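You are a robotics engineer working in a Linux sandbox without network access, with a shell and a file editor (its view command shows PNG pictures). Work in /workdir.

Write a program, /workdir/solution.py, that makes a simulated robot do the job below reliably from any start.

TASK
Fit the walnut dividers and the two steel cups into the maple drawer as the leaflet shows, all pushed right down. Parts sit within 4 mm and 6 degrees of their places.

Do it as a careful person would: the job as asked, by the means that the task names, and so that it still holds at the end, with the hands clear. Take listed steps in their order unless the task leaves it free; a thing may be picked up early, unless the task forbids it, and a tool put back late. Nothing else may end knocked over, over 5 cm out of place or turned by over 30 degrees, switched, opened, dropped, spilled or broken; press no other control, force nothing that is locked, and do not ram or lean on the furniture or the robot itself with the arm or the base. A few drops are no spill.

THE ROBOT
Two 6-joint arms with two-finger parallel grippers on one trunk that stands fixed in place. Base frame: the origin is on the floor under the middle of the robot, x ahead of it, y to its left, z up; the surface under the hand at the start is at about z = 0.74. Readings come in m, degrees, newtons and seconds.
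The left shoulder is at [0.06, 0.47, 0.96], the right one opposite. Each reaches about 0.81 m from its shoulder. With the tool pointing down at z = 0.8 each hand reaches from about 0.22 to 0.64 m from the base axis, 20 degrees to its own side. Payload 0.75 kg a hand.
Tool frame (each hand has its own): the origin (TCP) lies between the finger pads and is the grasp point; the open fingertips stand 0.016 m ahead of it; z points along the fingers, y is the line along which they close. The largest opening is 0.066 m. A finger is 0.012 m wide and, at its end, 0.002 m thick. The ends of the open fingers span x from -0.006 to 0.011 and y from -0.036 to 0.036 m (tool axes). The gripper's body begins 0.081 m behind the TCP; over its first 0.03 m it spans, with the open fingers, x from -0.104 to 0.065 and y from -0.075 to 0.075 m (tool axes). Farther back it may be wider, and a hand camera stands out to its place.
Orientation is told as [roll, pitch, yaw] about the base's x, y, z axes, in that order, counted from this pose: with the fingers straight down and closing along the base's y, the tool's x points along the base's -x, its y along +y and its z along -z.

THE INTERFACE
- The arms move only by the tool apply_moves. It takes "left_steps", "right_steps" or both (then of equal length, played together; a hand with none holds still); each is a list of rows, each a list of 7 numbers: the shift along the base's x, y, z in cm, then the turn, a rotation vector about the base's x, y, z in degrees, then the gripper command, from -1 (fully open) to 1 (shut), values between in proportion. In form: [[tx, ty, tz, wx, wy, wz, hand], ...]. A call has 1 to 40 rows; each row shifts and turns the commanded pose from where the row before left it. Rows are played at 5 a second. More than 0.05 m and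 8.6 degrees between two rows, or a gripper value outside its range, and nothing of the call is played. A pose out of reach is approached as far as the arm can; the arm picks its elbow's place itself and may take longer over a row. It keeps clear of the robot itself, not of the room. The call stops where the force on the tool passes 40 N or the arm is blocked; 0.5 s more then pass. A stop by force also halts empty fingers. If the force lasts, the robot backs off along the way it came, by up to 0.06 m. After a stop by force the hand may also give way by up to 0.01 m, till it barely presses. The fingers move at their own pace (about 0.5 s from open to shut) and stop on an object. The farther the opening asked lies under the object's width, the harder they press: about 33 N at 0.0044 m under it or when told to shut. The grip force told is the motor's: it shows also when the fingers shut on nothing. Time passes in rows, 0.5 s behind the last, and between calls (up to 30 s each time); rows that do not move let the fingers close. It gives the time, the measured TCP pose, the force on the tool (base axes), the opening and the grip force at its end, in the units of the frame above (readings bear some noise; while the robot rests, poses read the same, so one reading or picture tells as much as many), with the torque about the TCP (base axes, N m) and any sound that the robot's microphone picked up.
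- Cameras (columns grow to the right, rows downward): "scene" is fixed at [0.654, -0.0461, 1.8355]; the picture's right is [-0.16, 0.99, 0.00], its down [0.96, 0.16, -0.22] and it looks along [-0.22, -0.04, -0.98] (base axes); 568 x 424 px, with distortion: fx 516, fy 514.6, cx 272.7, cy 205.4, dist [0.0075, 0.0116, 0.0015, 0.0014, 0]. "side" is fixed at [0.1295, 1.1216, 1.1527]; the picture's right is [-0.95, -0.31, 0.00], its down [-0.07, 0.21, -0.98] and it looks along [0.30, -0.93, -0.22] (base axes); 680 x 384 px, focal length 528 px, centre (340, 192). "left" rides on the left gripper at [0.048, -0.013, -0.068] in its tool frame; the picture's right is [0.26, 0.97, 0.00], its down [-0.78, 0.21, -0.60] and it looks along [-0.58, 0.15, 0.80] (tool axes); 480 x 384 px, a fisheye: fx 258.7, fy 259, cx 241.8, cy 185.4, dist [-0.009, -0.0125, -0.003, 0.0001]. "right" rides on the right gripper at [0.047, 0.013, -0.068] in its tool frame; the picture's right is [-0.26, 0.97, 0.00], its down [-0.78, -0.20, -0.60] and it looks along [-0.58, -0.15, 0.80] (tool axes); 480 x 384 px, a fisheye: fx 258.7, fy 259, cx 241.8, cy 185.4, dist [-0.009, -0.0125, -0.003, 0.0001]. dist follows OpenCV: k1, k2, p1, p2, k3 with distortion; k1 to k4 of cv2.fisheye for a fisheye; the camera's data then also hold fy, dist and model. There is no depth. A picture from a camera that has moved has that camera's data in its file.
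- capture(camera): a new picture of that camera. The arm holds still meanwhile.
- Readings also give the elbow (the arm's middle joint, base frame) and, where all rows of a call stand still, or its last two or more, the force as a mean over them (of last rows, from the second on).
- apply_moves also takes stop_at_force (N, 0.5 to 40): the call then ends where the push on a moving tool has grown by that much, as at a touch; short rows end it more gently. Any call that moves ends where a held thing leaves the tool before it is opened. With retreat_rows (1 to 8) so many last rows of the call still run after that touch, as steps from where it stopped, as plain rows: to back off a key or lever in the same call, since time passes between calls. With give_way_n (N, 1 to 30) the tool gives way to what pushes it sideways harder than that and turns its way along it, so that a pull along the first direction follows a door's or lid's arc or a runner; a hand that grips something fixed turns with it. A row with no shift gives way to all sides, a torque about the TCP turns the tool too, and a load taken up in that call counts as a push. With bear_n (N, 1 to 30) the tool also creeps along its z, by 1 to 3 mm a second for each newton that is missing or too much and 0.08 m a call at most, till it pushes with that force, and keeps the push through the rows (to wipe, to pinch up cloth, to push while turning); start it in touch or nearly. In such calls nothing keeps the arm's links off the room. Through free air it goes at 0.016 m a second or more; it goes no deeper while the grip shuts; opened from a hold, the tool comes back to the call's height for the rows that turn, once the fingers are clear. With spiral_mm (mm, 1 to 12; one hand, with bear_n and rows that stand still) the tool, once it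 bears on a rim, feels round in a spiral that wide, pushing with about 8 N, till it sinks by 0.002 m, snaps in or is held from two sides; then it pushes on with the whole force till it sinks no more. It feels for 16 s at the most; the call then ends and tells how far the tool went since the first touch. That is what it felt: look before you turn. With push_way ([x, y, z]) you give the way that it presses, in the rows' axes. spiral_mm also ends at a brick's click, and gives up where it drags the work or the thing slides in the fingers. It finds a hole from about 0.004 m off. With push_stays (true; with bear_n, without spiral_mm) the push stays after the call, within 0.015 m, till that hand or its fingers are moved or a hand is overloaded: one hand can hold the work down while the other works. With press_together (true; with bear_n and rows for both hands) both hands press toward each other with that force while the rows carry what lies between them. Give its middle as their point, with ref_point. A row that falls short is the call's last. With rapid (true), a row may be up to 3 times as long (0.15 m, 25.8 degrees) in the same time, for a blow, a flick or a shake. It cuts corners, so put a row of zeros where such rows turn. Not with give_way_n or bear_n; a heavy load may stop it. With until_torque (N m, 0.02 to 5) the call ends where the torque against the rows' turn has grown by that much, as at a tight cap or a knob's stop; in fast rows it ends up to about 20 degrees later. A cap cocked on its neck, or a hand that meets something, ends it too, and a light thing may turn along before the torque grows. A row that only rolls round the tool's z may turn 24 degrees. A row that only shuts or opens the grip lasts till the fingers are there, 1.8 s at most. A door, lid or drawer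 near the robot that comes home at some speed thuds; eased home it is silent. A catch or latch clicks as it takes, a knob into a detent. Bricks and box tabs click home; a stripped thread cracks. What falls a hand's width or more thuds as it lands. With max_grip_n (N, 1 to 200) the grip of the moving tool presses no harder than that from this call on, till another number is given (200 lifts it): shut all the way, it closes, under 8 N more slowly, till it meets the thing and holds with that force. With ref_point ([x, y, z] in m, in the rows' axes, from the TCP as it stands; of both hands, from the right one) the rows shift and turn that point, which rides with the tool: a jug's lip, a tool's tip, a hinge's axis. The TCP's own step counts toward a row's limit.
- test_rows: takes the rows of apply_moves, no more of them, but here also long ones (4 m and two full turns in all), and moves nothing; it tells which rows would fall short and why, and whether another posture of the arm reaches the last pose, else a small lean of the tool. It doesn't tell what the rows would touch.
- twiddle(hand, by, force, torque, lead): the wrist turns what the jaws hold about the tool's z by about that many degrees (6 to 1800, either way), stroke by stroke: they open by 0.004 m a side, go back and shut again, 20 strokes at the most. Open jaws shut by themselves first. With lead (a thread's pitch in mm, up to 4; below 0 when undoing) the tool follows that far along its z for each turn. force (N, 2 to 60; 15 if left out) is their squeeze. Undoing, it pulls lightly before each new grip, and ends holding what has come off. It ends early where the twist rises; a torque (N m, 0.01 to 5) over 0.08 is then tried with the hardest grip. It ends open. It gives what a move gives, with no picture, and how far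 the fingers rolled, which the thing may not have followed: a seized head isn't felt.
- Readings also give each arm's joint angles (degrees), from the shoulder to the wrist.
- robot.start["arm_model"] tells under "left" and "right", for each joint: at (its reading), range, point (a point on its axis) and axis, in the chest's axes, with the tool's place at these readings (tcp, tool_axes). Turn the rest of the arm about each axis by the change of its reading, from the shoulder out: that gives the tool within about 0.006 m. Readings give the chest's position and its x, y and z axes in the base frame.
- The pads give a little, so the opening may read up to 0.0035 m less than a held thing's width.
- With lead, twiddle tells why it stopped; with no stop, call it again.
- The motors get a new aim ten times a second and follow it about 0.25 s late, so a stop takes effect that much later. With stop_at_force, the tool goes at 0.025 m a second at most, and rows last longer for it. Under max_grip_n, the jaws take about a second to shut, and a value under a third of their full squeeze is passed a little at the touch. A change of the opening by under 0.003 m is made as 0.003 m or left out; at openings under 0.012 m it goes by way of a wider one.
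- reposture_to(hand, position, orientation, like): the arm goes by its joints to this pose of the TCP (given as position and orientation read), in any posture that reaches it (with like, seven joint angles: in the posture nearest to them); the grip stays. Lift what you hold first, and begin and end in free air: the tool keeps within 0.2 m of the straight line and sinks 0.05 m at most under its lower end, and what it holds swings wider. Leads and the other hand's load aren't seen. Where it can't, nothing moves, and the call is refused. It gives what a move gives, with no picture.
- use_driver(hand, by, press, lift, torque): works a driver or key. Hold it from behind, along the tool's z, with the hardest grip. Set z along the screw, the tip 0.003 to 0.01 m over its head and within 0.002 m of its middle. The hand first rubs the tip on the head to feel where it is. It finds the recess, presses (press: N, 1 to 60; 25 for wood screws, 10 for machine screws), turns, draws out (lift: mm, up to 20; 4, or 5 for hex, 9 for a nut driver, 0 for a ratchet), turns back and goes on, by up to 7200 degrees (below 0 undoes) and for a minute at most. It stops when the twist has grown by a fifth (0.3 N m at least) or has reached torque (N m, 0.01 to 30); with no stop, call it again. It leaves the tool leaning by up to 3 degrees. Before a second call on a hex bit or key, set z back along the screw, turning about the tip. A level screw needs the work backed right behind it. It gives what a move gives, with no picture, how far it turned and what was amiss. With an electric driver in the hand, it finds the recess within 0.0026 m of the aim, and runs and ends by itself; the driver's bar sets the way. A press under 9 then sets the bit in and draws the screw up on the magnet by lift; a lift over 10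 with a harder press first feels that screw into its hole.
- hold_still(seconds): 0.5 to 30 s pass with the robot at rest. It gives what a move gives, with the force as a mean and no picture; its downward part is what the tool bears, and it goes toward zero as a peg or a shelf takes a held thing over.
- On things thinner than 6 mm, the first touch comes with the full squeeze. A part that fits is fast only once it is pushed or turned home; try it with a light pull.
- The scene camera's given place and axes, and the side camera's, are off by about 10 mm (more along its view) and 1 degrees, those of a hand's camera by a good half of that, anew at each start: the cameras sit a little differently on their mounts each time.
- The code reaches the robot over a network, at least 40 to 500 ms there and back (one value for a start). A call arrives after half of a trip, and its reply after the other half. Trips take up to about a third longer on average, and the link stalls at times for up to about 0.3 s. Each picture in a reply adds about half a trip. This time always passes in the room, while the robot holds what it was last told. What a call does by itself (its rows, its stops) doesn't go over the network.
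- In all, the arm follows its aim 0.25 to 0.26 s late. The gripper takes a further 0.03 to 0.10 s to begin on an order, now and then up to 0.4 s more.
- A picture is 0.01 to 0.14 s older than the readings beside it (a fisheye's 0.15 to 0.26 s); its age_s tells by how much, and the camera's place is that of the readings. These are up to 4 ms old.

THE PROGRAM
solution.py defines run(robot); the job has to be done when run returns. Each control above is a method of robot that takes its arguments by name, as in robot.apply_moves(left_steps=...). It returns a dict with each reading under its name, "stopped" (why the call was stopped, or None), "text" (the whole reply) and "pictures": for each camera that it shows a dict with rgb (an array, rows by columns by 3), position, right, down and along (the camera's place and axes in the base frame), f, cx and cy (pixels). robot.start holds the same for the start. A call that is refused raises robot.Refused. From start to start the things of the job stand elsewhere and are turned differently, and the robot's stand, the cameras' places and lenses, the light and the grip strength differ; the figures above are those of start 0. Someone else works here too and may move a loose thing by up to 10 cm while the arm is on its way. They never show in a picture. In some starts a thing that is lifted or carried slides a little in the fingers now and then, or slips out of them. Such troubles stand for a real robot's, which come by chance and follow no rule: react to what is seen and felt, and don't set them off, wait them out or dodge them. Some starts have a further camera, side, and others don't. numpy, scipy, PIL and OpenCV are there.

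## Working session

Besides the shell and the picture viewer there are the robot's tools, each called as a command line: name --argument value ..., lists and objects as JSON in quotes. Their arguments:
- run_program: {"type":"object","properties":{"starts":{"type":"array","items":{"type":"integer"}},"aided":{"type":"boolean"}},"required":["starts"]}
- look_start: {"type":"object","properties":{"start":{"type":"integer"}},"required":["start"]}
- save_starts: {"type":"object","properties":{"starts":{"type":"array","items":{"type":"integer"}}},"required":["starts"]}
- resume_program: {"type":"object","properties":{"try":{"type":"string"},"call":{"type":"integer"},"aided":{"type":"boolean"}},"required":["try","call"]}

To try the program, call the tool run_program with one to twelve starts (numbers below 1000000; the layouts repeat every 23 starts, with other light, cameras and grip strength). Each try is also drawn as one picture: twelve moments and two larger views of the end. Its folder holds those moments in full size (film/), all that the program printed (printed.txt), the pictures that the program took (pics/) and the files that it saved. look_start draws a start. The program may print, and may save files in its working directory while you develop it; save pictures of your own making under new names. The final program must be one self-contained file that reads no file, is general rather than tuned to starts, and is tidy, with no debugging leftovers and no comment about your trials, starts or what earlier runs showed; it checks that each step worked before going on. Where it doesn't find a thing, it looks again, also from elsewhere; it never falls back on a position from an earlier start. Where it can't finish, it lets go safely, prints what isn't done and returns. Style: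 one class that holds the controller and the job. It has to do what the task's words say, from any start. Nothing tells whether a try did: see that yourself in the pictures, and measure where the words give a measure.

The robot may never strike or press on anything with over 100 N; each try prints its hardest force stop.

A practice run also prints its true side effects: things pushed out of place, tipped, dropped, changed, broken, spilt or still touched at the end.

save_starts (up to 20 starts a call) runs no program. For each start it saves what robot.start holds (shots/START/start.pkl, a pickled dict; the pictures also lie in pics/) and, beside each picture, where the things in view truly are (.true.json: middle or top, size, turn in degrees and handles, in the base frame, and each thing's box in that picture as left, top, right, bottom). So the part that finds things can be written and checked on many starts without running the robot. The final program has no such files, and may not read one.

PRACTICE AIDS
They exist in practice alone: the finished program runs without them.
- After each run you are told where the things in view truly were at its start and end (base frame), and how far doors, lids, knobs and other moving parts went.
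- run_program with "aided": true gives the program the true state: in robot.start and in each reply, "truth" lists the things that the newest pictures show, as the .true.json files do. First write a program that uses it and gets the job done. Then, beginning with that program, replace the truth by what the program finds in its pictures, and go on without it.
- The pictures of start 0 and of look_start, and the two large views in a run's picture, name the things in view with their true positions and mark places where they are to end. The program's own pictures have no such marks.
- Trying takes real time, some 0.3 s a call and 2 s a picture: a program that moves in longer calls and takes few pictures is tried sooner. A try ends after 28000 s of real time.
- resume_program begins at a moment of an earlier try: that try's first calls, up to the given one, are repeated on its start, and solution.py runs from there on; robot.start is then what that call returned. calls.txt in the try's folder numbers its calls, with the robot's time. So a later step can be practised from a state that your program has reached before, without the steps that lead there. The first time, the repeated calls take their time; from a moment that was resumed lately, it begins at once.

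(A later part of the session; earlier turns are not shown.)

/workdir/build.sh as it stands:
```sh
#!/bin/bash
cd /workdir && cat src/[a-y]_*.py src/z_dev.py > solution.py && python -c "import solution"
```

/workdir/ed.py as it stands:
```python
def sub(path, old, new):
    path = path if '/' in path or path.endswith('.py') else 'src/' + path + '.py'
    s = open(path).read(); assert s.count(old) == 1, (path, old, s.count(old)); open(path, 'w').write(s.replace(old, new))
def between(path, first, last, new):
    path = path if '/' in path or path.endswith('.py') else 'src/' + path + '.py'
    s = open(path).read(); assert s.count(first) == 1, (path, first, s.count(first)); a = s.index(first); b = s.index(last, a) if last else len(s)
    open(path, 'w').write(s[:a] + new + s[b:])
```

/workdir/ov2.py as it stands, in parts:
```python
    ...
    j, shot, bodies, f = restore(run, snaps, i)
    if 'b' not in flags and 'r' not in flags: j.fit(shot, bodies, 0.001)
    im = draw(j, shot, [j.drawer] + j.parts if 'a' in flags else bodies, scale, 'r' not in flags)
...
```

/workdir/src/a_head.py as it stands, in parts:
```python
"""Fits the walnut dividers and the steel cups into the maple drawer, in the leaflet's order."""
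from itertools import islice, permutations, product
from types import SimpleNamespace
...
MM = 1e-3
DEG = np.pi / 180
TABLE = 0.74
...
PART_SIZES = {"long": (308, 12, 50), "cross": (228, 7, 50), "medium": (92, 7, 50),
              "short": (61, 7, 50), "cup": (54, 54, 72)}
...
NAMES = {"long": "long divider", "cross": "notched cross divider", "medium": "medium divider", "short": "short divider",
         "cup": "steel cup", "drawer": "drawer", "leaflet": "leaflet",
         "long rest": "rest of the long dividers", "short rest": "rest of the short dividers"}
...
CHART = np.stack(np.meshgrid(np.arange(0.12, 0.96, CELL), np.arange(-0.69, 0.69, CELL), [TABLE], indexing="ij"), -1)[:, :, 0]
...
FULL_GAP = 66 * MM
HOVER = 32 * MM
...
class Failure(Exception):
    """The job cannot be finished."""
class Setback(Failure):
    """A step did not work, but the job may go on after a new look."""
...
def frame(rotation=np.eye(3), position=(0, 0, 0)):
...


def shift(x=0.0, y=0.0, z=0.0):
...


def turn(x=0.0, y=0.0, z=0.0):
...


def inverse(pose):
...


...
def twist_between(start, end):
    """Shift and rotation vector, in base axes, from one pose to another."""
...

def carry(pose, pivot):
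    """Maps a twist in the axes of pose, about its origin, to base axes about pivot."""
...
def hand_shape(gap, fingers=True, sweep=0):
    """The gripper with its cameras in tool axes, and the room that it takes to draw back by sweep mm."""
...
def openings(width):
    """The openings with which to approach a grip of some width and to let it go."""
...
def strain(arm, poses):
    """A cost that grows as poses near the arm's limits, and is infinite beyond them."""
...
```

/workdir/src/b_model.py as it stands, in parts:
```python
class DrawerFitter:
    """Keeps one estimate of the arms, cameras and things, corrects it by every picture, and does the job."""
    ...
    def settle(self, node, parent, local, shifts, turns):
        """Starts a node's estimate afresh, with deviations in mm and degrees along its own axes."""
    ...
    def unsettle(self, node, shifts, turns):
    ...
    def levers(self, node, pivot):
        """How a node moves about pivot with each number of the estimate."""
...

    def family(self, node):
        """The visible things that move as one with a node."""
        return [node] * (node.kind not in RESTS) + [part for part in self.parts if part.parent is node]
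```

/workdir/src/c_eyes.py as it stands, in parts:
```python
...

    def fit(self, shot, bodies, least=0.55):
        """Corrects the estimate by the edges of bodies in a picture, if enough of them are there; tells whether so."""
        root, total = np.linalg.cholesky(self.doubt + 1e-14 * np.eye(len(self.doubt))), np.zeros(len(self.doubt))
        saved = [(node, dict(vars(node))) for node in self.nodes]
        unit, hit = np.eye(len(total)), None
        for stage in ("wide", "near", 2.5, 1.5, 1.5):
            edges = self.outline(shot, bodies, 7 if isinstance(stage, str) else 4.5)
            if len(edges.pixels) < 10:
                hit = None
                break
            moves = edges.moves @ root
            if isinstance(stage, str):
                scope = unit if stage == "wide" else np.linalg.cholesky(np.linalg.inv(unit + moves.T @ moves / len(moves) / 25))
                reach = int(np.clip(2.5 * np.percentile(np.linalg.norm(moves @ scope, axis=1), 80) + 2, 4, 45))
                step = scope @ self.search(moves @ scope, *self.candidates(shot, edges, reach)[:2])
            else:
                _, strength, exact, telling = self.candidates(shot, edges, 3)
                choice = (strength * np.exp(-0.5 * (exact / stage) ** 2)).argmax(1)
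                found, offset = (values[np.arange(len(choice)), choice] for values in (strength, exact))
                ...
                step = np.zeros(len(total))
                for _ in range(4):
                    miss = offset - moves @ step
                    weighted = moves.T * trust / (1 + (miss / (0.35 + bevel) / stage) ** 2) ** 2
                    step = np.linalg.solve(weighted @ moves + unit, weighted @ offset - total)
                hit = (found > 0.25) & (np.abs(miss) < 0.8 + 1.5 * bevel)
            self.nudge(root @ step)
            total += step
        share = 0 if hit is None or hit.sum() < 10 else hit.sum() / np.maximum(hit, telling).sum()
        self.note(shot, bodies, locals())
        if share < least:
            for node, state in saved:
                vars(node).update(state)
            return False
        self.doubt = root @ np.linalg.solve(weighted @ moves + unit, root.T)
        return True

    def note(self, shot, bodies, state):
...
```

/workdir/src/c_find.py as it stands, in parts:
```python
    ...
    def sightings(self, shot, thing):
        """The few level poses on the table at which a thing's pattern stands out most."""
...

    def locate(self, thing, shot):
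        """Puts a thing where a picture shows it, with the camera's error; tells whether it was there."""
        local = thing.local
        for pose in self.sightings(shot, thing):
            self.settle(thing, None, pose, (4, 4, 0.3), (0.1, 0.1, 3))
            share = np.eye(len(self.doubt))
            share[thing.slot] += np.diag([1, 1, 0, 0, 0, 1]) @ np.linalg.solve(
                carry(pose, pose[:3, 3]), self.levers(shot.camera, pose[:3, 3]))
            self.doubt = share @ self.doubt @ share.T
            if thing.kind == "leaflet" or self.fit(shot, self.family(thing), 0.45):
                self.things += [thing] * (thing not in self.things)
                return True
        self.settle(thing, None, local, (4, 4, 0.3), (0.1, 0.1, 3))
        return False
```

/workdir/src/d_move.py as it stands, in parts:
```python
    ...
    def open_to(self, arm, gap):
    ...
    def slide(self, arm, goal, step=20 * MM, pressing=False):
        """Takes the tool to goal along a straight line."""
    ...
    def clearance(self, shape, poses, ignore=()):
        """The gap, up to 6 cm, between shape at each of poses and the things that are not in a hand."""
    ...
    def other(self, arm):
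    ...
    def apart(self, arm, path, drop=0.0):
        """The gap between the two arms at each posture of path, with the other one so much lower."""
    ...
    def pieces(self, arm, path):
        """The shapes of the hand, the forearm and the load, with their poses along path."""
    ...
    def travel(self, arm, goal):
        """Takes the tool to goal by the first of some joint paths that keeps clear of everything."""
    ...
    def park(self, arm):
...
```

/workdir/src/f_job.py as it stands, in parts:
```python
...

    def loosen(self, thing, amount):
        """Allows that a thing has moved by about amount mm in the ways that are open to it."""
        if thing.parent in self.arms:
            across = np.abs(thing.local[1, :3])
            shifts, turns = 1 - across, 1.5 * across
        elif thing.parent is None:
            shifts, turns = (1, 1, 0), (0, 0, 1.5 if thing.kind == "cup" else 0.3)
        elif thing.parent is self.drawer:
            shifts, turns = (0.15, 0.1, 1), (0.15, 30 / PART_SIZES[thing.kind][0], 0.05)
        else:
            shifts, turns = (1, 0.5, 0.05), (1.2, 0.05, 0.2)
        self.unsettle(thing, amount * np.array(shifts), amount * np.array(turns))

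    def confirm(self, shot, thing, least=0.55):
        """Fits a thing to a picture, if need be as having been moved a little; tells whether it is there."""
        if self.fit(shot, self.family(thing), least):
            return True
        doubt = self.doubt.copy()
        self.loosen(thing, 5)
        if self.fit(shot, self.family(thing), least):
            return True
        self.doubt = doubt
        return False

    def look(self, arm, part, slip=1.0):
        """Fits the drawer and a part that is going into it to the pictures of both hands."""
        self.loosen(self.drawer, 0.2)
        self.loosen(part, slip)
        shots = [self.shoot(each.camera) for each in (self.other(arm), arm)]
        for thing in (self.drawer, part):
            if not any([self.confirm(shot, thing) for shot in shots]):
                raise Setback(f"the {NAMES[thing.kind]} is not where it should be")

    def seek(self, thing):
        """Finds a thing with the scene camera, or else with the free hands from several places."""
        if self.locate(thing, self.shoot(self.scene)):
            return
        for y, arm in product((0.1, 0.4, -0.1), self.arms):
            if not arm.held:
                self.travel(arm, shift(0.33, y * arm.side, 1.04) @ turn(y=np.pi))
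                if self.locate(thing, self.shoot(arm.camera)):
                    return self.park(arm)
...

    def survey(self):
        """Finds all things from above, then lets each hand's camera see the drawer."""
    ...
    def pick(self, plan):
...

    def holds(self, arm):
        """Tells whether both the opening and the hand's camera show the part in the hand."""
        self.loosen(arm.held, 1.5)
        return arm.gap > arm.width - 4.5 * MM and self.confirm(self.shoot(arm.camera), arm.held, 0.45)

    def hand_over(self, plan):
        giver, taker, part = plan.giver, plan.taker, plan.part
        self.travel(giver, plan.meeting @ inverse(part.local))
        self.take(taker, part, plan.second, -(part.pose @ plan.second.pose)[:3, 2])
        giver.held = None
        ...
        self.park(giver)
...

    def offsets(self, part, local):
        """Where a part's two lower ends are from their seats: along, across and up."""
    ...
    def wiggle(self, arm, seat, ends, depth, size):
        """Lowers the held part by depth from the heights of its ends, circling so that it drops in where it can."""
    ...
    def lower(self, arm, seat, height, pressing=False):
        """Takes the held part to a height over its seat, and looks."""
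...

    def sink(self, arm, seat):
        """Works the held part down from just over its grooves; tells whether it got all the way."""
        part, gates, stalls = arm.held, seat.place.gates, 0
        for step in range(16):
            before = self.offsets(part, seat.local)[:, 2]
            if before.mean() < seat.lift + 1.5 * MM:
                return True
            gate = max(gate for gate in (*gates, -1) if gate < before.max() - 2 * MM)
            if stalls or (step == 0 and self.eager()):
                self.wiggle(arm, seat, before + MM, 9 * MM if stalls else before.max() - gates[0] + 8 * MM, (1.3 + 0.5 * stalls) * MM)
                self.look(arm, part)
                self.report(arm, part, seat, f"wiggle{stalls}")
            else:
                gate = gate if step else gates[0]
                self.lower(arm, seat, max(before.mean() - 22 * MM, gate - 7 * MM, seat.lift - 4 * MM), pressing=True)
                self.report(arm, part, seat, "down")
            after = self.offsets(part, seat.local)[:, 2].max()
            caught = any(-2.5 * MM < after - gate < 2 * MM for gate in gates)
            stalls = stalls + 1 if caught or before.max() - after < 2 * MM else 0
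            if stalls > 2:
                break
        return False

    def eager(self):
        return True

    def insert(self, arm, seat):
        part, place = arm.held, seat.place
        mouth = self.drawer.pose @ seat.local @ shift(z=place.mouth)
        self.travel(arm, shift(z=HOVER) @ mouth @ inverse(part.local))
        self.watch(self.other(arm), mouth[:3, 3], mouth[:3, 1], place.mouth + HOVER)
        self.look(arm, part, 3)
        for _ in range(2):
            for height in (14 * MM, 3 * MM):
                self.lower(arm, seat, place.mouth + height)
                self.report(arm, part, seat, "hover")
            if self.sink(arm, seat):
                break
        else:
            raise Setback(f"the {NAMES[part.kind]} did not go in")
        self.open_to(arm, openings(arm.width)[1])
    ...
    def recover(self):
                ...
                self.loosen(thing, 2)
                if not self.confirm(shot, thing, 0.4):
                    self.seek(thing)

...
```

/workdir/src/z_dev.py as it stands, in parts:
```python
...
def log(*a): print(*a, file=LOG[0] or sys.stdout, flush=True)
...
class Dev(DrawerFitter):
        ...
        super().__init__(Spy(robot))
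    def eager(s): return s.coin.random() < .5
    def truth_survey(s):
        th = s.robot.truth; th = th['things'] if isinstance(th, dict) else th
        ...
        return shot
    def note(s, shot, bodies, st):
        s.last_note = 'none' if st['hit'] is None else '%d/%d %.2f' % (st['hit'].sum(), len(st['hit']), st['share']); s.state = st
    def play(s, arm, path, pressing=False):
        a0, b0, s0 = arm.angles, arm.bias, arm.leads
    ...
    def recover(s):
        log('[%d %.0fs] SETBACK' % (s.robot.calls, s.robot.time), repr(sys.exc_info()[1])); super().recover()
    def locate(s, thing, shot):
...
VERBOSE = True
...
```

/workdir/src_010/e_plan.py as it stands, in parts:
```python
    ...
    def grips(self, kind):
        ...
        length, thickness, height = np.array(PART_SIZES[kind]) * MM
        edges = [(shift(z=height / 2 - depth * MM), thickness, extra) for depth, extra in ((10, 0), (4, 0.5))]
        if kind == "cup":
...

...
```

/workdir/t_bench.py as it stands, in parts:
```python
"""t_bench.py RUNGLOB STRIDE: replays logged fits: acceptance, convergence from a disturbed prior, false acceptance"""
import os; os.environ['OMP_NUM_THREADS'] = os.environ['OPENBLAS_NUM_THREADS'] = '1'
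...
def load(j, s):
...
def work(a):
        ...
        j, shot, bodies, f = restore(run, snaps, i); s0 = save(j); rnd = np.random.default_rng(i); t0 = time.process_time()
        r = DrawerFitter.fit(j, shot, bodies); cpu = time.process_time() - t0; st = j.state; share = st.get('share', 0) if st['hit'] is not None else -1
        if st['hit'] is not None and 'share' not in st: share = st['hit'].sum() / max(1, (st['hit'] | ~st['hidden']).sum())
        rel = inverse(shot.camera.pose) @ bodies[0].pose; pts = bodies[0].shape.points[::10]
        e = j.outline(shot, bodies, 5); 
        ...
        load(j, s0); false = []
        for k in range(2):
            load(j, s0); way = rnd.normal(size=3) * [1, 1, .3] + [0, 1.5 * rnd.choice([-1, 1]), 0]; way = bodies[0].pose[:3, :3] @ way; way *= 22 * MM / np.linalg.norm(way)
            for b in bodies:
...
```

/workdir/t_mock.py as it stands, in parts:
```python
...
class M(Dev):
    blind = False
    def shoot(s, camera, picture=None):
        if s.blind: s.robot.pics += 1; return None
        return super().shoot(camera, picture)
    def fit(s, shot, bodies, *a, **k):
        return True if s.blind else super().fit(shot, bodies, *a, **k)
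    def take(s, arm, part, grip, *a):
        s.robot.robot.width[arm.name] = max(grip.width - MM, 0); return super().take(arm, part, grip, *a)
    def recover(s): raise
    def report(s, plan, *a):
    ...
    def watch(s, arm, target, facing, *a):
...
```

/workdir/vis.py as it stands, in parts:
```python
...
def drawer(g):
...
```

View /workdir/tmp/ov.png

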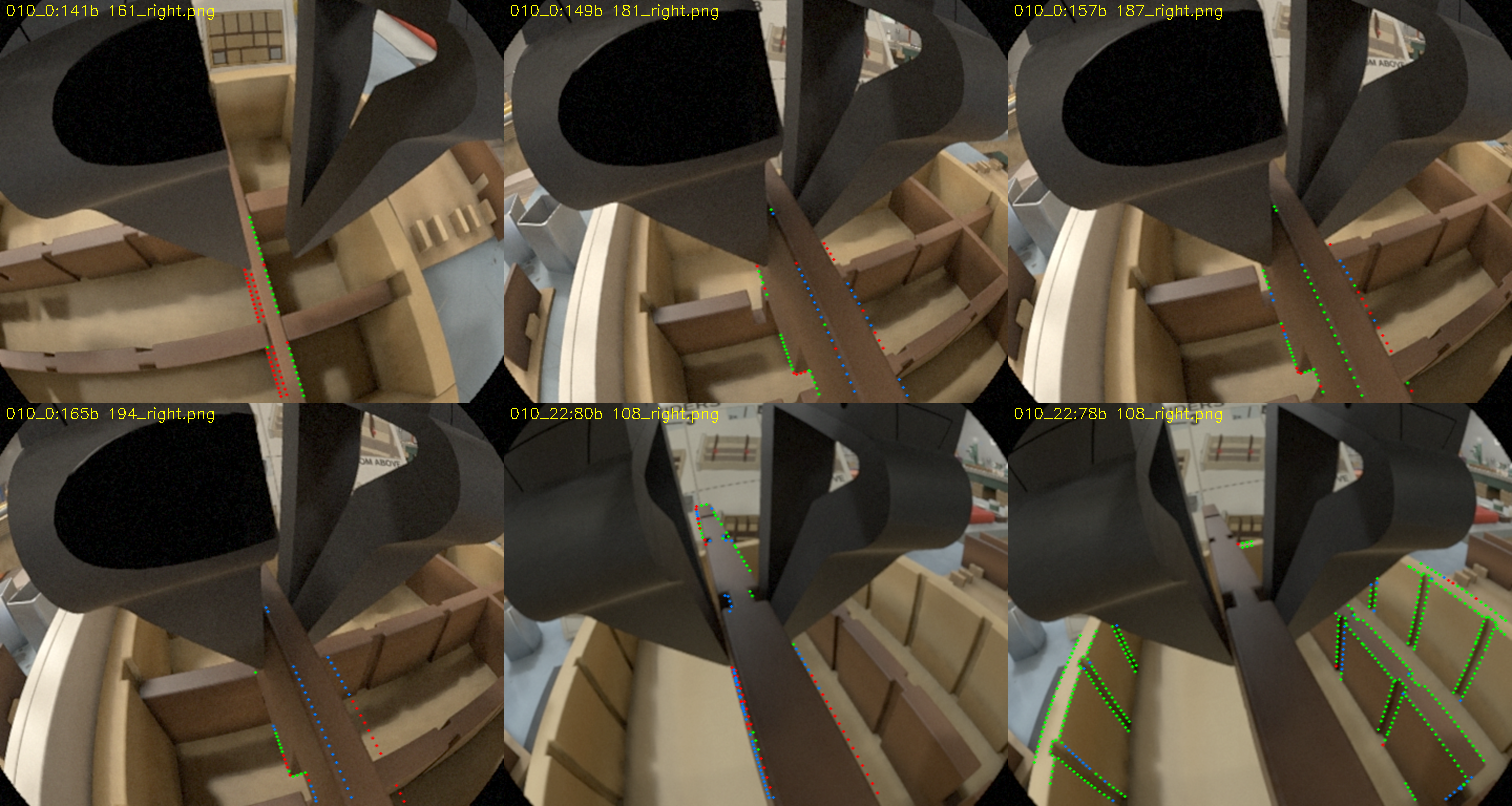

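```bash
cd /workdir && python - <<'EOF'
from ed import *
sub('b_model', "    def family(self, node):", '''    def remember(self):
        return [(node, dict(vars(node))) for node in self.nodes], self.doubt.copy()

    def recall(self, memory):
        for node, state in memory[0]:
            vars(node).update(state)
        self.doubt = memory[1].copy()

    def family(self, node):''')
between('c_eyes', "    def fit(self, shot, bodies", "        for stage in (", '''    def fit(self, shot, bodies):
        """Corrects the estimate by the edges of bodies in a picture, and gives the share of them that is there."""
        root, total = np.linalg.cholesky(self.doubt + 1e-14 * np.eye(len(self.doubt))), np.zeros(len(self.doubt))
        unit = np.eye(len(total))
''')
sub('c_eyes', "                hit = None\n                break\n", "                return 0.0\n")
between('c_eyes', "        share = 0 if hit is None", None, '''        self.doubt = root @ np.linalg.solve(weighted @ moves + unit, root.T)
        return hit.sum() / (np.maximum(hit, telling).sum() + 3)
''')
between('c_find', "    def locate(self, thing, shot):", None, '''    def locate(self, thing, shot):
        """Puts a thing where a picture shows it best, with the camera's error; tells whether it was there."""
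        before = self.remember()
        best, least = before, self.enough(thing) - 0.1
        for pose in self.sightings(shot, thing):
            self.recall(before)
            self.settle(thing, None, pose, (4, 4, 0.3), (0.1, 0.1, 3))
            link = np.eye(len(self.doubt))
            link[thing.slot] += np.diag([1, 1, 0, 0, 0, 1]) @ np.linalg.solve(
                carry(pose, pose[:3, 3]), self.levers(shot.camera, pose[:3, 3]))
            self.doubt = link @ self.doubt @ link.T
            share = 1.0 if thing.kind == "leaflet" else self.fit(shot, self.family(thing))
            if share > least:
                best, least = self.remember(), share + 0.12
            if least > 1:
                break
        self.recall(best)
        self.things += [thing] * (best is not before and thing not in self.things)
        return best is not before
''')
between('f_job', "    def loosen(self", "    def seek(self", '''    def loosen(self, thing, amount):
        """Allows that a thing has moved by about amount mm in the ways that are open to it."""
        if thing.parent in self.arms:
            across = np.abs(thing.local[1, :3])
            shifts, turns = 1 - 0.92 * across, 0.08 + 1.4 * across
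        elif thing.parent is None:
            shifts, turns = (1, 1, 0), (0, 0, 1.5 if thing.kind == "cup" else 0.3)
        elif thing.parent is self.drawer:
            shifts, turns = (0.15, 0.1, 1), (0.15, 30 / PART_SIZES[thing.kind][0], 0.05)
        else:
            shifts, turns = (1, 0.5, 0.05), (1.2, 0.05, 0.2)
        self.unsettle(thing, amount * np.array(shifts), amount * np.array(turns))

    @staticmethod
    def enough(thing):
        """The share of a thing's edges that a picture has to show."""
        return 0.52 if thing.kind == "cup" else 0.62

    def confirm(self, shot, thing):
        """Fits a thing to a picture, as having been moved if that suits much better; tells whether it is there."""
        before = self.remember()
        best, least = before, self.enough(thing)
        for amount in (0, 4, 12):
            self.recall(before)
            self.loosen(thing, amount)
            share = self.fit(shot, self.family(thing))
            if share > least + 0.008 * amount:
                best, least = self.remember(), share + 0.07
            if least > 0.85:
                break
        self.recall(best)
        return best is not before

    def look(self, arm, part, slip=1.0):
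        """Fits the drawer and a part that is going into it to the pictures of both hands; tells whether the part was seen."""
        self.loosen(self.drawer, 0.2)
        self.loosen(part, slip)
        shots = [self.shoot(each.camera) for each in (self.other(arm), arm)]
        if not any([self.confirm(shot, self.drawer) for shot in shots]):
            raise Setback("the drawer is not where it was")
        return any([self.confirm(shot, part) for shot in shots])

''')
between('f_job', "    def holds(self", "    def hand_over(", '''    def holds(self, arm):
        """Tells by the opening whether the part is still in the hand, and sees how it sits there."""
        if arm.gap < max(arm.width - 4.5 * MM, 0.4 * MM):
            return False
        self.loosen(arm.held, 1.5)
        self.confirm(self.shoot(arm.camera), arm.held)
        return True

''')
sub('f_job', "self.confirm(shot, thing, 0.4)", "self.confirm(shot, thing)")
between('z_dev', "    def fit(s, shot", "    def shoot(s,", '''    def fit(s, shot, bodies):
        s.snaps.append(pickle.dumps(dict(nodes=[{**vars(n), 'shape': None, 'parent': n.parent and n.parent.slot.start // 6, 'held': None, 'camera': None} for n in s.nodes], doubt=s.doubt.astype('f4'),
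                       pic=getattr(shot, 'number', 0), cam=shot.camera.slot.start // 6, bodies=[b.slot.start // 6 for b in bodies], call=s.robot.calls)))
        before = bodies[0].pose; cam = shot.camera.pose
        r = super().fit(shot, bodies)
        tw = twist_between(before, cam @ inverse(shot.camera.pose) @ bodies[0].pose) / np.repeat([MM, DEG], 3)
        if VERBOSE: log('    fit#%d %s %s %.2f' % (len(s.snaps) - 1, shot.camera.name, '+'.join(sorted({b.kind for b in bodies[:2]})), r), tw)
        return r
    def confirm(s, shot, thing):
        r = super().confirm(shot, thing)
        if not r: log('    REFUSED', shot.camera.name, thing.kind)
        return r
''')
between('z_dev', "    def note(s,", "    def play(s,", "")
sub('t_mock.py', "return True if s.blind else super().fit(shot, bodies, *a, **k)", "return 1.0 if s.blind else super().fit(shot, bodies)")
s = open('ov2.py').read().replace("j.fit(shot, bodies, 0.001)", "(j.confirm(shot, bodies[0] if len(bodies) == 1 or bodies[0].kind == 'drawer' else bodies[0].parent) if 'c' in flags else j.fit(shot, bodies))"); open('ov2.py', 'w').write(s)
between('t_bench.py', "        r = DrawerFitter.fit(", "        rel = inverse", '''        thing = bodies[0] if len(bodies) == 1 or bodies[0].kind == 'drawer' else bodies[0].parent
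        share = j.fit(shot, bodies); load(j, s0); t0 = time.process_time(); r = j.confirm(shot, thing); cpu = time.process_time() - t0
''')
s = open('t_bench.py').read().replace("DrawerFitter.fit(j, shot, bodies)", "j.confirm(shot, thing)").replace("way *= 22", "way *= 40").replace("for k in range(2)", "for k in range(1)"); open('t_bench.py', 'w').write(s)
EOF
./build.sh && time python t_bench.py 010 4; cat t_find.py
```

```text
drawer        n= 85 pts 418 ok 1.00 ok2 1.00 share 0.80 0.90 0.95 gap50/90 0.22 0.48 >2mm 0.00 false 0.04 cpu 0.23 
on rest       n= 21 pts 183 ok 1.00 ok2 1.00 share 0.37 0.78 0.91 gap50/90 0.96 5.84 >2mm 0.38 false 0.05 cpu 0.14 
own           n= 90 pts  91 ok 0.92 ok2 0.93 share 0.42 0.65 0.77 gap50/90 1.19 3.58 >2mm 0.30 false 0.01 cpu 0.14 010_6:98 010_11:193 010_11:320 010_2:184 010_0:203 010_22:67 010_22:10
rest          n= 18 pts 310 ok 1.00 ok2 0.94 share 0.64 0.88 0.92 gap50/90 0.67 2.57 >2mm 0.22 false 0.33 cpu 0.19 
scene cup     n= 57 pts  50 ok 0.89 ok2 0.82 share 0.44 0.55 0.67 gap50/90 1.77 3.72 >2mm 0.35 false 0.07 cpu 0.14 010_6:378 010_6:380 010_6:416 010_6:455 010_6:496 010_2:212
scene drawer  n=  5 pts 558 ok 1.00 ok2 1.00 share 0.82 0.84 0.92 gap50/90 0.31 0.58 >2mm 0.00 false 0.20 cpu 0.28 
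scene rest    n= 37 pts 106 ok 0.95 ok2 0.95 share 0.68 0.84 0.92 gap50/90 0.95 2.11 >2mm 0.16 false 0.19 cpu 0.10 010_2:224 010_2:226
seated        n= 44 pts 110 ok 0.95 ok2 0.89 share 0.60 0.78 0.90 gap50/90 0.56 1.41 >2mm 0.07 false 0.32 cpu 0.10 010_6:339 010_6:451
watched       n= 79 pts 135 ok 1.00 ok2 0.99 share 0.73 0.81 0.89 gap50/90 0.49 1.39 >2mm 0.06 false 0.05 cpu 0.09 
import pickle, json, sys, time, numpy as np, io, contextlib
from solution import *
import solution; solution.VERBOSE = False
for s in [int(a) for a in sys.argv[1:]] or range(23):
    st = pickle.load(open(f'shots/{s}/start.pkl','rb')); th = json.load(open(f'shots/{s}/pics/000_scene.true.json'))['things']
    for c in ('left', 'right'): th += [t for t in json.load(open(f'shots/{s}/pics/000_{c}.true.json'))['things'] if t['centre'] not in [u['centre'] for u in th]]
    j = Dev(Record(start=st)); shot = j.shoot(j.scene, st['pictures']['scene']); j.outline_table(shot)
    P = {}
    for t in th: P.setdefault(KIND.get(t['name']), []).append(shift(*t['centre'][:2], TABLE) @ turn(z=t['yaw'] * DEG))
    out = []; t0 = time.time()
    for kind in ('drawer', 'long rest', 'short rest', 'leaflet', 'cup', 'cup'):
        thing = j.add(kind, None, shift(z=-1), 0, 0)
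        if kind == 'drawer': j.drawer = thing
        if kind == 'cup': j.parts.append(thing)
        if kind in RESTS: j.parts += [j.add(k, thing, shift(x * MM, y * MM, 31 * MM), (1, .4, .2), (.5, .1, .2)) for k, x, y in RESTS[kind][1]]
        j.last_scores = []; n = len(j.snaps); j.last_note = ''
        with contextlib.redirect_stdout(io.StringIO()): ok = j.locate(thing, shot)
        T = [p @ (shift(.018) if kind == 'drawer' else np.eye(4) if kind == 'cup' else turn(z=np.pi / 2)) for p in P.get(kind, [])]
        o = kind[:2] + ':' + ('%.2f' % j.last_scores[0] if j.last_scores else '') + ' ' + j.last_note + '*' * max(0, len(j.snaps) - n - 1)
        if not ok: o += ' LOST'
        elif T:
            p = thing.pose; t = min(T, key=lambda t: np.linalg.norm(t[:2, 3] - p[:2, 3])); tw = twist_between(t, p); yaw = tw[5] / DEG
            if kind == 'cup': yaw = (yaw + 45) % 90 - 45
            o += '(%.0f %.0f %.0f)' % (*tw[:2] / MM, yaw)
        else: o += '[%.2f %.2f]' % tuple(thing.pose[:2, 3])
        out.append(o)
    for arm in j.arms:
        sh = j.shoot(arm.camera, st['pictures'][arm.name]); j.calibrate(arm.camera, [sh])
        with contextlib.redirect_stdout(io.StringIO()): r = j.fit(sh, [j.drawer])
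        out.append(arm.name[0] + ':' + j.last_note + ('X' if r is None else ''))
    print(s, '%.0fs' % (time.time() - t0), ' '.join(out), flush=True)
real	3m1.274s
user	5m30.724s
sys	0m0.921s
```

```bash
cd /workdir && python - <<'EOF'
from ed import *
sub('f_job', "        for amount in (0, 4, 12):\n", "        for amount in (0, 4, 12)[:3 if thing.parent else 2]:\n")
sub('z_dev', "        if VERBOSE: log('    fit#", "        s.last_note = getattr(s, 'last_note', '') + '%.2f,' % r\n        if VERBOSE: log('    fit#")
sub('t_find.py', "j.last_note + '*' * max(0, len(j.snaps) - n - 1)", "j.last_note")
sub('t_find.py', "        with contextlib.redirect_stdout(io.StringIO()): r = j.fit(sh, [j.drawer])\n        out.append(arm.name[0] + ':' + j.last_note + ('X' if r is None else ''))", "        out.append(arm.name[0] + ':%.2f' % j.fit(sh, [j.drawer]))")
EOF
./build.sh; export OMP_NUM_THREADS=1; (python t_find.py $(seq 0 11) > tmp/f1.txt 2>&1 &  python t_find.py $(seq 12 22) > tmp/f2.txt 2>&1; wait); cat tmp/f1.txt tmp/f2.txt | sed 's/0\./\./g'
```

```text
0 8s dr:.42 .96,(4 -9 1) lo:.40 .95,[.54 -.41] sh:.72 .94,(3 -4 0) le:.15 [.77 -.07] cu:.18 .68,.62,(2 -4 1) cu:.10 .63,(3 -4 3) l:.90 r:.96
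1 8s dr:.36 .94,(1 -8 -0) lo:.70 .91,(2 1 1) sh:.64 .72,.50,(-1 3 -0) le:.21 (-1 3 1) cu:.07 .53,.59,(-2 -0 3) cu:.05 .49,.41,(-5 2 -1) l:.96 r:.97
2 8s dr:.46 .92,(-14 12 -0) lo:.61 .93,(-18 16 -0) sh:.58 .83,.57,(-10 17 -1) le:.18 [.76 -.11] cu:.15 .58,.58,(-12 10 1) cu:.08 .55,.34,(-8 11 2) l:.98 r:.95
3 8s dr:.42 .98,(-3 7 0) lo:.39 .94,(-4 9 0) sh:.75 .94,(-5 10 -0) le:.15 [.77 -.01] cu:.15 .67,.62,(-7 8 1) cu:.12 .60,(-6 10 1) l:.96 r:.97
4 7s dr:.17 .92,(1 -7 1) lo:.60 .96,(6 0 1) sh:.17 .88,(-2 -1 1) le:.08 (-3 2 1) cu:.08 .45,.72,(-2 3 -0) cu:.08 .62,(-2 1 -2) l:.97 r:.96
5 7s dr:.42 .96,(-3 14 -1) lo:.53 .92,(-8 17 -1) sh:.17 .58,.65,.42,(27 17 -1) le:.25 [.72 .04] cu:.21 .58,.68,(-2 14 -3) cu:.12 .75,(4 14 -6) l:.83 r:.95
6 7s dr:.25 .35,.33,.15,.27, LOST lo:.48 .95,(-4 11 1) sh:.31 .89,(-12 9 1) le:.05 (-13 1 -1) cu:.20 .78,.81,(-9 9 -1) cu:.09 .78,(-10 14 -3) l:.00 r:.00
7 8s dr:.25 .31,.72,.10,.40,(-4 5 -1) lo:.51 .73,.43,.63,.47,(-13 -6 -0) sh:.35 .76,.50,(-4 14 0) le:.11 (-1 -16 0) cu:.05 .75,.50,(-1 12 -3) cu:.05 .49,(183 -12 7) l:.94 r:.98
8 7s dr:.58 .99,(-8 10 0) lo:.58 .93,(-7 13 0) sh:.53 .91,(-12 14 -0) le:.14 (-12 14 0) cu:.11 .59,.39,(-14 14 -3) cu:.07 .39, LOST l:.95 r:.95
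9 7s dr:.21 .91,(7 -7 0) lo:.67 .92,(5 -7 -0) sh:.07 .47,.35,.17, LOST le:.10 (0 -16 -1) cu:.06 .78,.74,(8 -8 2) cu:.04 .61,(9 -8 -2) l:.95 r:.96
10 7s dr:.53 .97,(19 -7 0) lo:.12 .46,.60,.91,[.54 -.40] sh:.61 .67,.53,[.47 .21] le:.09 [.78 -.04] cu:.05 .55,.71,.35,(16 3 0) cu:.05 .58,.36,(15 1 2) l:.00 r:.94
11 7s dr:.63 .91,(-8 -6 1) lo:.41 .96,(1 -2 2) sh:.61 .90,(-15 -3 2) le:.12 (-8 7 1) cu:.16 .68,(-16 2 2) cu:.07 .64,(-19 2 -4) l:.95 r:.97
12 8s dr:.40 .96,(12 3 -0) lo:.58 .94,(10 10 -0) sh:.40 .87,.69,(13 12 -1) le:.10 [.77 .09] cu:.07 .60,.57,(13 11 -6) cu:.05 .51,(14 13 0) l:.94 r:.97
13 7s dr:.43 .98,(14 7 -1) lo:.17 .95,(7 13 -0) sh:.49 .89,(15 15 -1) le:.14 [.82 .07] cu:.17 .58,.65,(16 15 -3) cu:.16 .69,(13 11 -1) l:.97 r:.93
14 8s dr:.60 .98,(-10 -1 -0) lo:.42 .96,(-12 0 0) sh:.61 .92,(-9 -0 -1) le:.21 (-8 3 2) cu:.14 .69,.65,(-9 -1 2) cu:.11 .64,(-10 -2 -6) l:.91 r:.98
15 7s dr:.54 .99,(-18 12 1) lo:.41 .96,(-18 11 -0) sh:.69 .93,(-21 11 -0) le:.17 [.74 .05] cu:.19 .64,.56,(-21 11 -1) cu:.16 .62,(-22 10 2) l:.96 r:.96
16 7s dr:.33 .96,(-6 -3 -0) lo:.65 .95,(-5 -2 1) sh:.42 .81,.52,(-7 -2 0) le:.09 [.74 .04] cu:.17 .79,.62,(-5 -4 -2) cu:.08 .58,.00,(-4 -2 -2) l:.96 r:.97
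17 7s dr:.60 .98,(-3 6 0) lo:.46 .96,(-8 7 -0) sh:.49 .92,(-3 9 -0) le:.14 (-5 4 1) cu:.21 .70,.59,(-4 6 2) cu:.11 .66,(-5 6 -0) l:.96 r:.97
18 7s dr:.39 .96,(0 -5 -0) lo:.29 .94,(-4 -1 -1) sh:.21 .80,.79,(5 -0 -0) le:.09 (-7 -8 -3) cu:.09 .59,(6 -3 3) cu:.03 .00,.00,.00,.51,(-305 -508 -10) l:.97 r:.97
19 7s dr:.36 .96,(-1 -5 1) lo:.54 .96,[.53 -.39] sh:.35 .86,.82,(-2 -0 1) le:.08 [.76 -.07] cu:.13 .61,.59,(-1 3 -6) cu:.11 .59,(1 3 8) l:.96 r:.95
20 7s dr:.35 .97,(-3 5 1) lo:.54 .93,(6 13 1) sh:.64 .81,.58,(-3 11 1) le:.19 (-4 16 -1) cu:.06 .65,.69,(-3 13 -5) cu:.06 .69,(-5 14 -5) l:.96 r:.98
21 8s dr:.39 .98,(-28 -28 -0) lo:.61 .94,(-31 -5 -0) sh:.05 .06,.06,.10,.10, LOST le:.17 (-32 -11 -2) cu:.12 .73,.73,(-24 -7 -2) cu:.09 .65,(-22 -8 -6) l:.98 r:.95
22 7s dr:.44 .95,(-17 -6 0) lo:.41 .89,(-14 8 1) sh:.59 .69,.54,(-17 6 -0) le:.09 [.79 -.01] cu:.12 .65,.63,(-18 7 0) cu:.10 .63,(-18 9 7) l:.90 r:.94
```

```bash
cd /workdir && cat > t_gate.py <<'EOF'
import glob, re, sys, numpy as np
for f in sorted(sum((glob.glob(f'runs/{g}*/log.txt') for g in sys.argv[1].split(',')), [])):
    rows = []
    for l in open(f):
        m = re.match(r'\[\d+ \d+s\] (hover|down|wiggle\d|seated) +(\w+) \[(.*?)\] \[(.*?)\] F \[(.*?)\]', l)
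        if m: rows.append((m[1], m[2], *[np.array(m[i].split(), float) for i in (3, 4, 5)]))
        elif 'SETBACK' in l: rows.append(('SETBACK', '', None))
    out = ''
    for a, b in zip([('', '')] + rows, rows):
        if b[0] == 'SETBACK': out += ' !'
        elif b[0] == 'hover':
            if a[0] != 'hover': out += '\n   ' + b[1] + ' '
            else: out += '(%.1f %.1f %.1f|%.0f)' % (b[2][0], b[2][1], b[3][1], max(b[2][2], b[3][2]))
        else: out += ' %s%.0f%s' % (b[0][0] + (b[0][-1] + ':' if b[0][0] == 'w' else ''), max(b[2][2], b[3][2]), '*%.0f' % b[4][2] if b[4][2] > 4 else '')
    print(f[5:-8], out)
EOF
python t_gate.py 010
```

```text
010_start0 
   long (0.7 0.4 0.0|69) w0:62 d46 d20 d-0 s-1
   long (2.1 0.3 0.9|75) d56 d32 d9 d-0*10 s0
   cross (-1.2 0.1 0.4|72) w0:62 d63*28 w1:53 d43 d20 d-1*9 s-0
   cross (1.9 1.3 -1.9|68) d63 d70*16 w1:62 d46 d28 d25 w1:18 d-1 s-0 ! !
010_start11 
   long (-0.3 -0.1 -0.5|72) d68 d68 w1:73 w2:70 d67 w1:62 d60 d40 d28 d17 d5 d6 w1:6 w2:7
   long (0.1 -0.8 -0.9|72) w0:61 d45 d27 d11 d1 s-0
   long (-0.7 0.2 0.0|69) d59 d38 d18 d-0 s0
   cross (-0.1 0.9 1.0|72) d59 d44 d23 w1:14 d0*6 s-0
   cross (-1.1 -1.1 -1.3|68) d59 d44 d23 w1:15 d1*6 s-0 ! !
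   medium (-0.5 2.0 1.4|66) w0:59 d45 d25 d3 !
   medium (1.3 -1.4 -1.6|68) w0:59 d44 d21 !
   medium (-0.0 0.0 0.1|70) w0:56 d52*9 d52*12 w1:46*10 d45*27 w1:46*12 w2:46*13
   medium (-0.9 -1.0 -1.5|70) d60 d44 !
010_start17 
   long (-1.2 -0.9 1.1|70) w0:56 d34 d13 d-0*6 s-0 !
   long  ! !
   long (1.3 0.8 2.9|68) !
   long (-0.1 1.8 -0.2|68) w0:61*7 !
010_start2 
   long (-0.3 -1.2 -0.5|68) w0:55 d34 d10 d0*5 s-1
   long (0.9 1.7 -0.1|68) d59 d37 d16 d-0*6 s-0
   cross (0.3 0.4 -2.3|70) w0:60 d47 d24 w1:15 d-1 s-0
   cross (-2.6 0.8 1.2|71) d60 d46 d28 d25 w1:15 d2 d-0 s-1 ! ! ! ! !
010_start22 
   long (1.0 0.9 0.1|72) d57 d31 d7 d-1*6 s-0
   long (1.7 -1.4 -1.9|70) d62 d68*14 w1:62 d66*16 w1:62*7 d61*16 w1:61 w2:61
   long (0.4 3.0 1.9|76) d62 d62*16 w1:63 w2:50 d32 d8 d-1*11 s-0
   cross (-0.6 -0.9 -0.8|69) d60 ! !
010_start6 
   long (1.2 -1.5 -0.5|66) d65 w1:64 w2:63
   long (2.3 0.4 -0.3|65) d70 w1:74 w2:77 !
   long (-0.2 -0.1 -0.4|69) w0:60 d40 d22 d2 s-0
   long (-1.0 -1.1 -0.6|75) w0:60 d39 d13 d0*6 s0
   cross (1.1 -0.6 0.1|68) w0:59 d48 d30 d25 w1:20 d3 d2 w1:-1*6 s0
   cross (-0.0 2.1 0.2|69) w0:58 d42 d22 w1:13 d0*11 s-0
   medium (0.9 -0.8 -0.3|69) w0:58 d44 d19 d1*11 s0
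   medium (-0.9 -0.1 0.1|71) w0:56 d42 d20 d1*6 s0
   short (1.0 -0.4 -0.2|54) w0:42 d22 !
   short (-1.9 -1.8 -1.3|51) d43 d21 !
   short (-0.3 -0.5 -0.7|54) d43 d21 d1 !
   short (0.8 -0.3 -0.3|71) d57 d44 d25 !
   short (-0.9 -0.2 -0.3|68) d55 d42 !
   short (0.1 0.1 0.6|68) w0:58 d46 d27 !
   short (1.2 -1.7 -1.7|64) d64 w1:60 d60*11 w1:54 d44 d28 !
   short (0.4 -1.8 -1.9|64) w0:60 d60*18 w1:59*5 w2:51
   short (1.0 0.4 -0.1|68) d70 w1:72 w2:71 !
```

```bash
cd /workdir && python - <<'EOF'
from ed import *
between('f_job', "    def sink(self", None, '''    def sink(self, arm, seat):
        """Works the held part down from just over its grooves; tells whether it got all the way."""
        part, gates, stalls = arm.held, seat.place.gates, 0
        for step in range(16):
            before = self.offsets(part, seat.local)[:, 2]
            if before.mean() < seat.lift + 1.5 * MM and before.max() < seat.lift + 4 * MM:
                return True
            if stalls or step == 0:
                depth = (7 + 2 * stalls) * MM if stalls else before.max() - gates[0] + 9 * MM
                self.wiggle(arm, seat, before + MM, depth, (1.3 + 0.5 * stalls) * MM)
                self.look(arm, part)
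                self.report(arm, part, seat, f"wiggle{stalls}")
            else:
                gate = max(gate for gate in (*gates, -1) if gate < before.max() + 6 * MM * (step == 1) - 2 * MM)
                self.lower(arm, seat, max(before.mean() - 22 * MM, min(gate, before.max()) - 7 * MM, seat.lift - 4 * MM), pressing=True)
                self.report(arm, part, seat, "down")
            after = self.offsets(part, seat.local)[:, 2].max()
            caught = any(-2.5 * MM < after - gate < 2 * MM for gate in gates)
            stalls = stalls + 1 if caught or before.max() - after < 2 * MM else 0
            if stalls > 2:
                break
        return False

    def insert(self, arm, seat):
        part, place = arm.held, seat.place
        mouth = self.drawer.pose @ seat.local @ shift(z=place.mouth)
        self.travel(arm, shift(z=HOVER) @ mouth @ inverse(part.local))
        self.watch(self.other(arm), mouth[:3, 3], mouth[:3, 1], place.mouth + HOVER)
        if not self.look(arm, part, 3):
            raise Setback(f"the {NAMES[part.kind]} is not seen in the hand")
        for _ in range(2):
            for height in (14 * MM, 4 * MM):
                self.lower(arm, seat, place.mouth + height)
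                self.report(arm, part, seat, "hover")
            if self.sink(arm, seat):
                break
        else:
            raise Setback(f"the {NAMES[part.kind]} did not go in")
        self.open_to(arm, openings(arm.width)[1])
        arm.held, place.part, place.local = None, part, seat.local
        self.settle(part, self.drawer, seat.local, (0.6, 0.4, 0), (0.5, 0, 0.2))
        self.slide(arm, shift(z=75 * MM) @ arm.pose)
        self.look(arm, part, 2)
        self.report(arm, part, seat, "seated")
        self.judge(place)

    def judge(self, place):
        """Counts a place as open again if its part stands proud."""
        part = place.part
        if self.offsets(part, place.local)[:, 2].max() > 3 * MM:
            place.part = None
            self.settle(part, None, part.pose, 2, 1)
            raise Setback(f"the {NAMES[part.kind]} is not right down")

    def report(self, *what):
        pass

    def advance(self, kind):
        """Takes the next part of a kind one step on: into a hand, into the other hand or into the drawer."""
        plan = self.plan(kind)
        self.report(plan)
        if not plan.giver.held:
            self.pick(plan)
        elif plan.taker is not plan.giver:
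            self.hand_over(plan)
        else:
            self.insert(plan.taker, plan.seat)

    def back_off(self):
        """Takes the hands out of what they have reached into, and the empty ones out of the way."""
        for arm in sorted(self.arms, key=lambda arm: bool(arm.held)):
            if arm.held and not self.holds(arm):
                raise Failure(f"the {NAMES[arm.held.kind]} was dropped")
            if not arm.held and arm.grip > 0.99:
                self.open_to(arm, min(arm.gap + 14 * MM, FULL_GAP))
            posture = [arm.angles + arm.errors]
            if not arm.held and self.apart(arm, posture) < 25 * MM:
                self.slide(arm, arm.pose @ shift(z=-60 * MM))
            elif min(self.clearance(*piece)[0] for piece in self.pieces(arm, posture)) < 25 * MM:
                self.slide(arm, frame(arm.pose[:3, :3], np.r_[arm.pose[:2, 3], TABLE + 0.17]))
            if not arm.held:
                self.park(arm)

    def recover(self, kind):
        """Sees where everything is now; the drawer and the parts of a kind have to be found."""
        self.back_off()
        shot = self.shoot(self.scene)
        for thing in list(self.things):
            if thing.kind != "leaflet" and self.family(thing):
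                self.loosen(thing, 2)
                if not self.confirm(shot, thing):
                    if thing is self.drawer or kind in [part.kind for part in self.family(thing)]:
                        self.seek(thing)
                    else:
                        self.locate(thing, shot)

    def set_down(self, arm):
        """Stands what a hand holds on a free spot of the table."""
        part = arm.held
        height = PART_SIZES[part.kind][2] / 2 * MM
        poses = np.array([shift(*spot) @ turn(z=yaw * DEG) @ shift(z=height) for spot, yaw in
                          product(CHART[::12, ::12][self.table_top[::12, ::12]], range(0, 360, 30))])
        tools, table = poses @ inverse(part.local), [node for node in self.nodes if node.kind == "table"]
        room = np.minimum(self.clearance(part.shape, poses, table), self.clearance(hand_shape(FULL_GAP), tools))
        costs = strain(arm, tools) + strain(arm, shift(z=0.1) @ tools) - np.minimum(room, 25 * MM) / (5 * MM)
        best = np.argmin(costs + np.linalg.norm(poses[:, :2, 3] - self.drawer.pose[:2, 3], axis=1))
        self.travel(arm, shift(z=0.1) @ tools[best])
        self.slide(arm, tools[best], 10 * MM, pressing=True)
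        self.open_to(arm, openings(arm.width)[0])
        arm.held = None
        self.settle(part, None, poses[best], 3, 2)
        self.slide(arm, shift(z=0.1) @ arm.pose)

    def fit_all(self):
        """Fills the places in the leaflet's order, through a few setbacks for each if need be."""
        tries = Counter()
        while place := next((place for place in self.places if not place.part), None):
            stage = sum(bool(place.part) for place in self.places)
            tries[stage] += 1
            if tries[stage] > 12:
                raise Failure(f"a {NAMES[place.kind]} could not be fitted")
            try:
                self.advance(place.kind)
            except Setback as setback:
                print(f"{setback}; looking again")
                tries[stage] += 1
                self.recover(place.kind)

    def run(self):
        try:
            self.survey()
            self.fit_all()
        except Failure as failure:
            missing = ", ".join(NAMES[place.kind] for place in self.places if not place.part)
            print(f"Stopped because {failure}. Not fitted: {missing}.")
        for step, arm in product((self.set_down, self.park), self.arms):
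            if step == self.park or arm.held:
                with suppress(Failure):
                    step(arm)
''')
sub('a_head', "from itertools import", "from collections import Counter\nfrom contextlib import suppress\nfrom itertools import")
sub('z_dev', "    def eager(s): return s.coin.random() < .5\n", "")
sub('z_dev', "    def recover(s):", "    def recover(s, kind):"); sub('z_dev', "super().recover()", "super().recover(kind)")
sub('t_mock.py', "def recover(s): raise", "def recover(s, kind): raise RuntimeError(repr(sys.exc_info()[1]))")
sub('e_plan', "for depth, extra in ((10, 0), (4, 0.5))]", "for depth, extra in ((10, 0), (4, 1.0))]")
EOF
./build.sh; timeout 500 python t_mock.py 6 | cut -c1-600
```

```text
the steel cup did not come along; looking again
6 sim 502 pics 165 cpu 19 |lo:r r0.5/0(25,25)|lo:r r2.0/0(31,20)|cr:r r0.2/0(25,25)|cr:r >l3.4/0 l0.0/0(25,25)|me:l l0.0/0(25,25)|me:l l0.0/0(25,25)|sh:l l0.0/0(25,25)|sh:l l1.4/0(25,25)|cuw:l FAIL RuntimeError("Setback('the steel cup did not come along')") fit_all>recover
```

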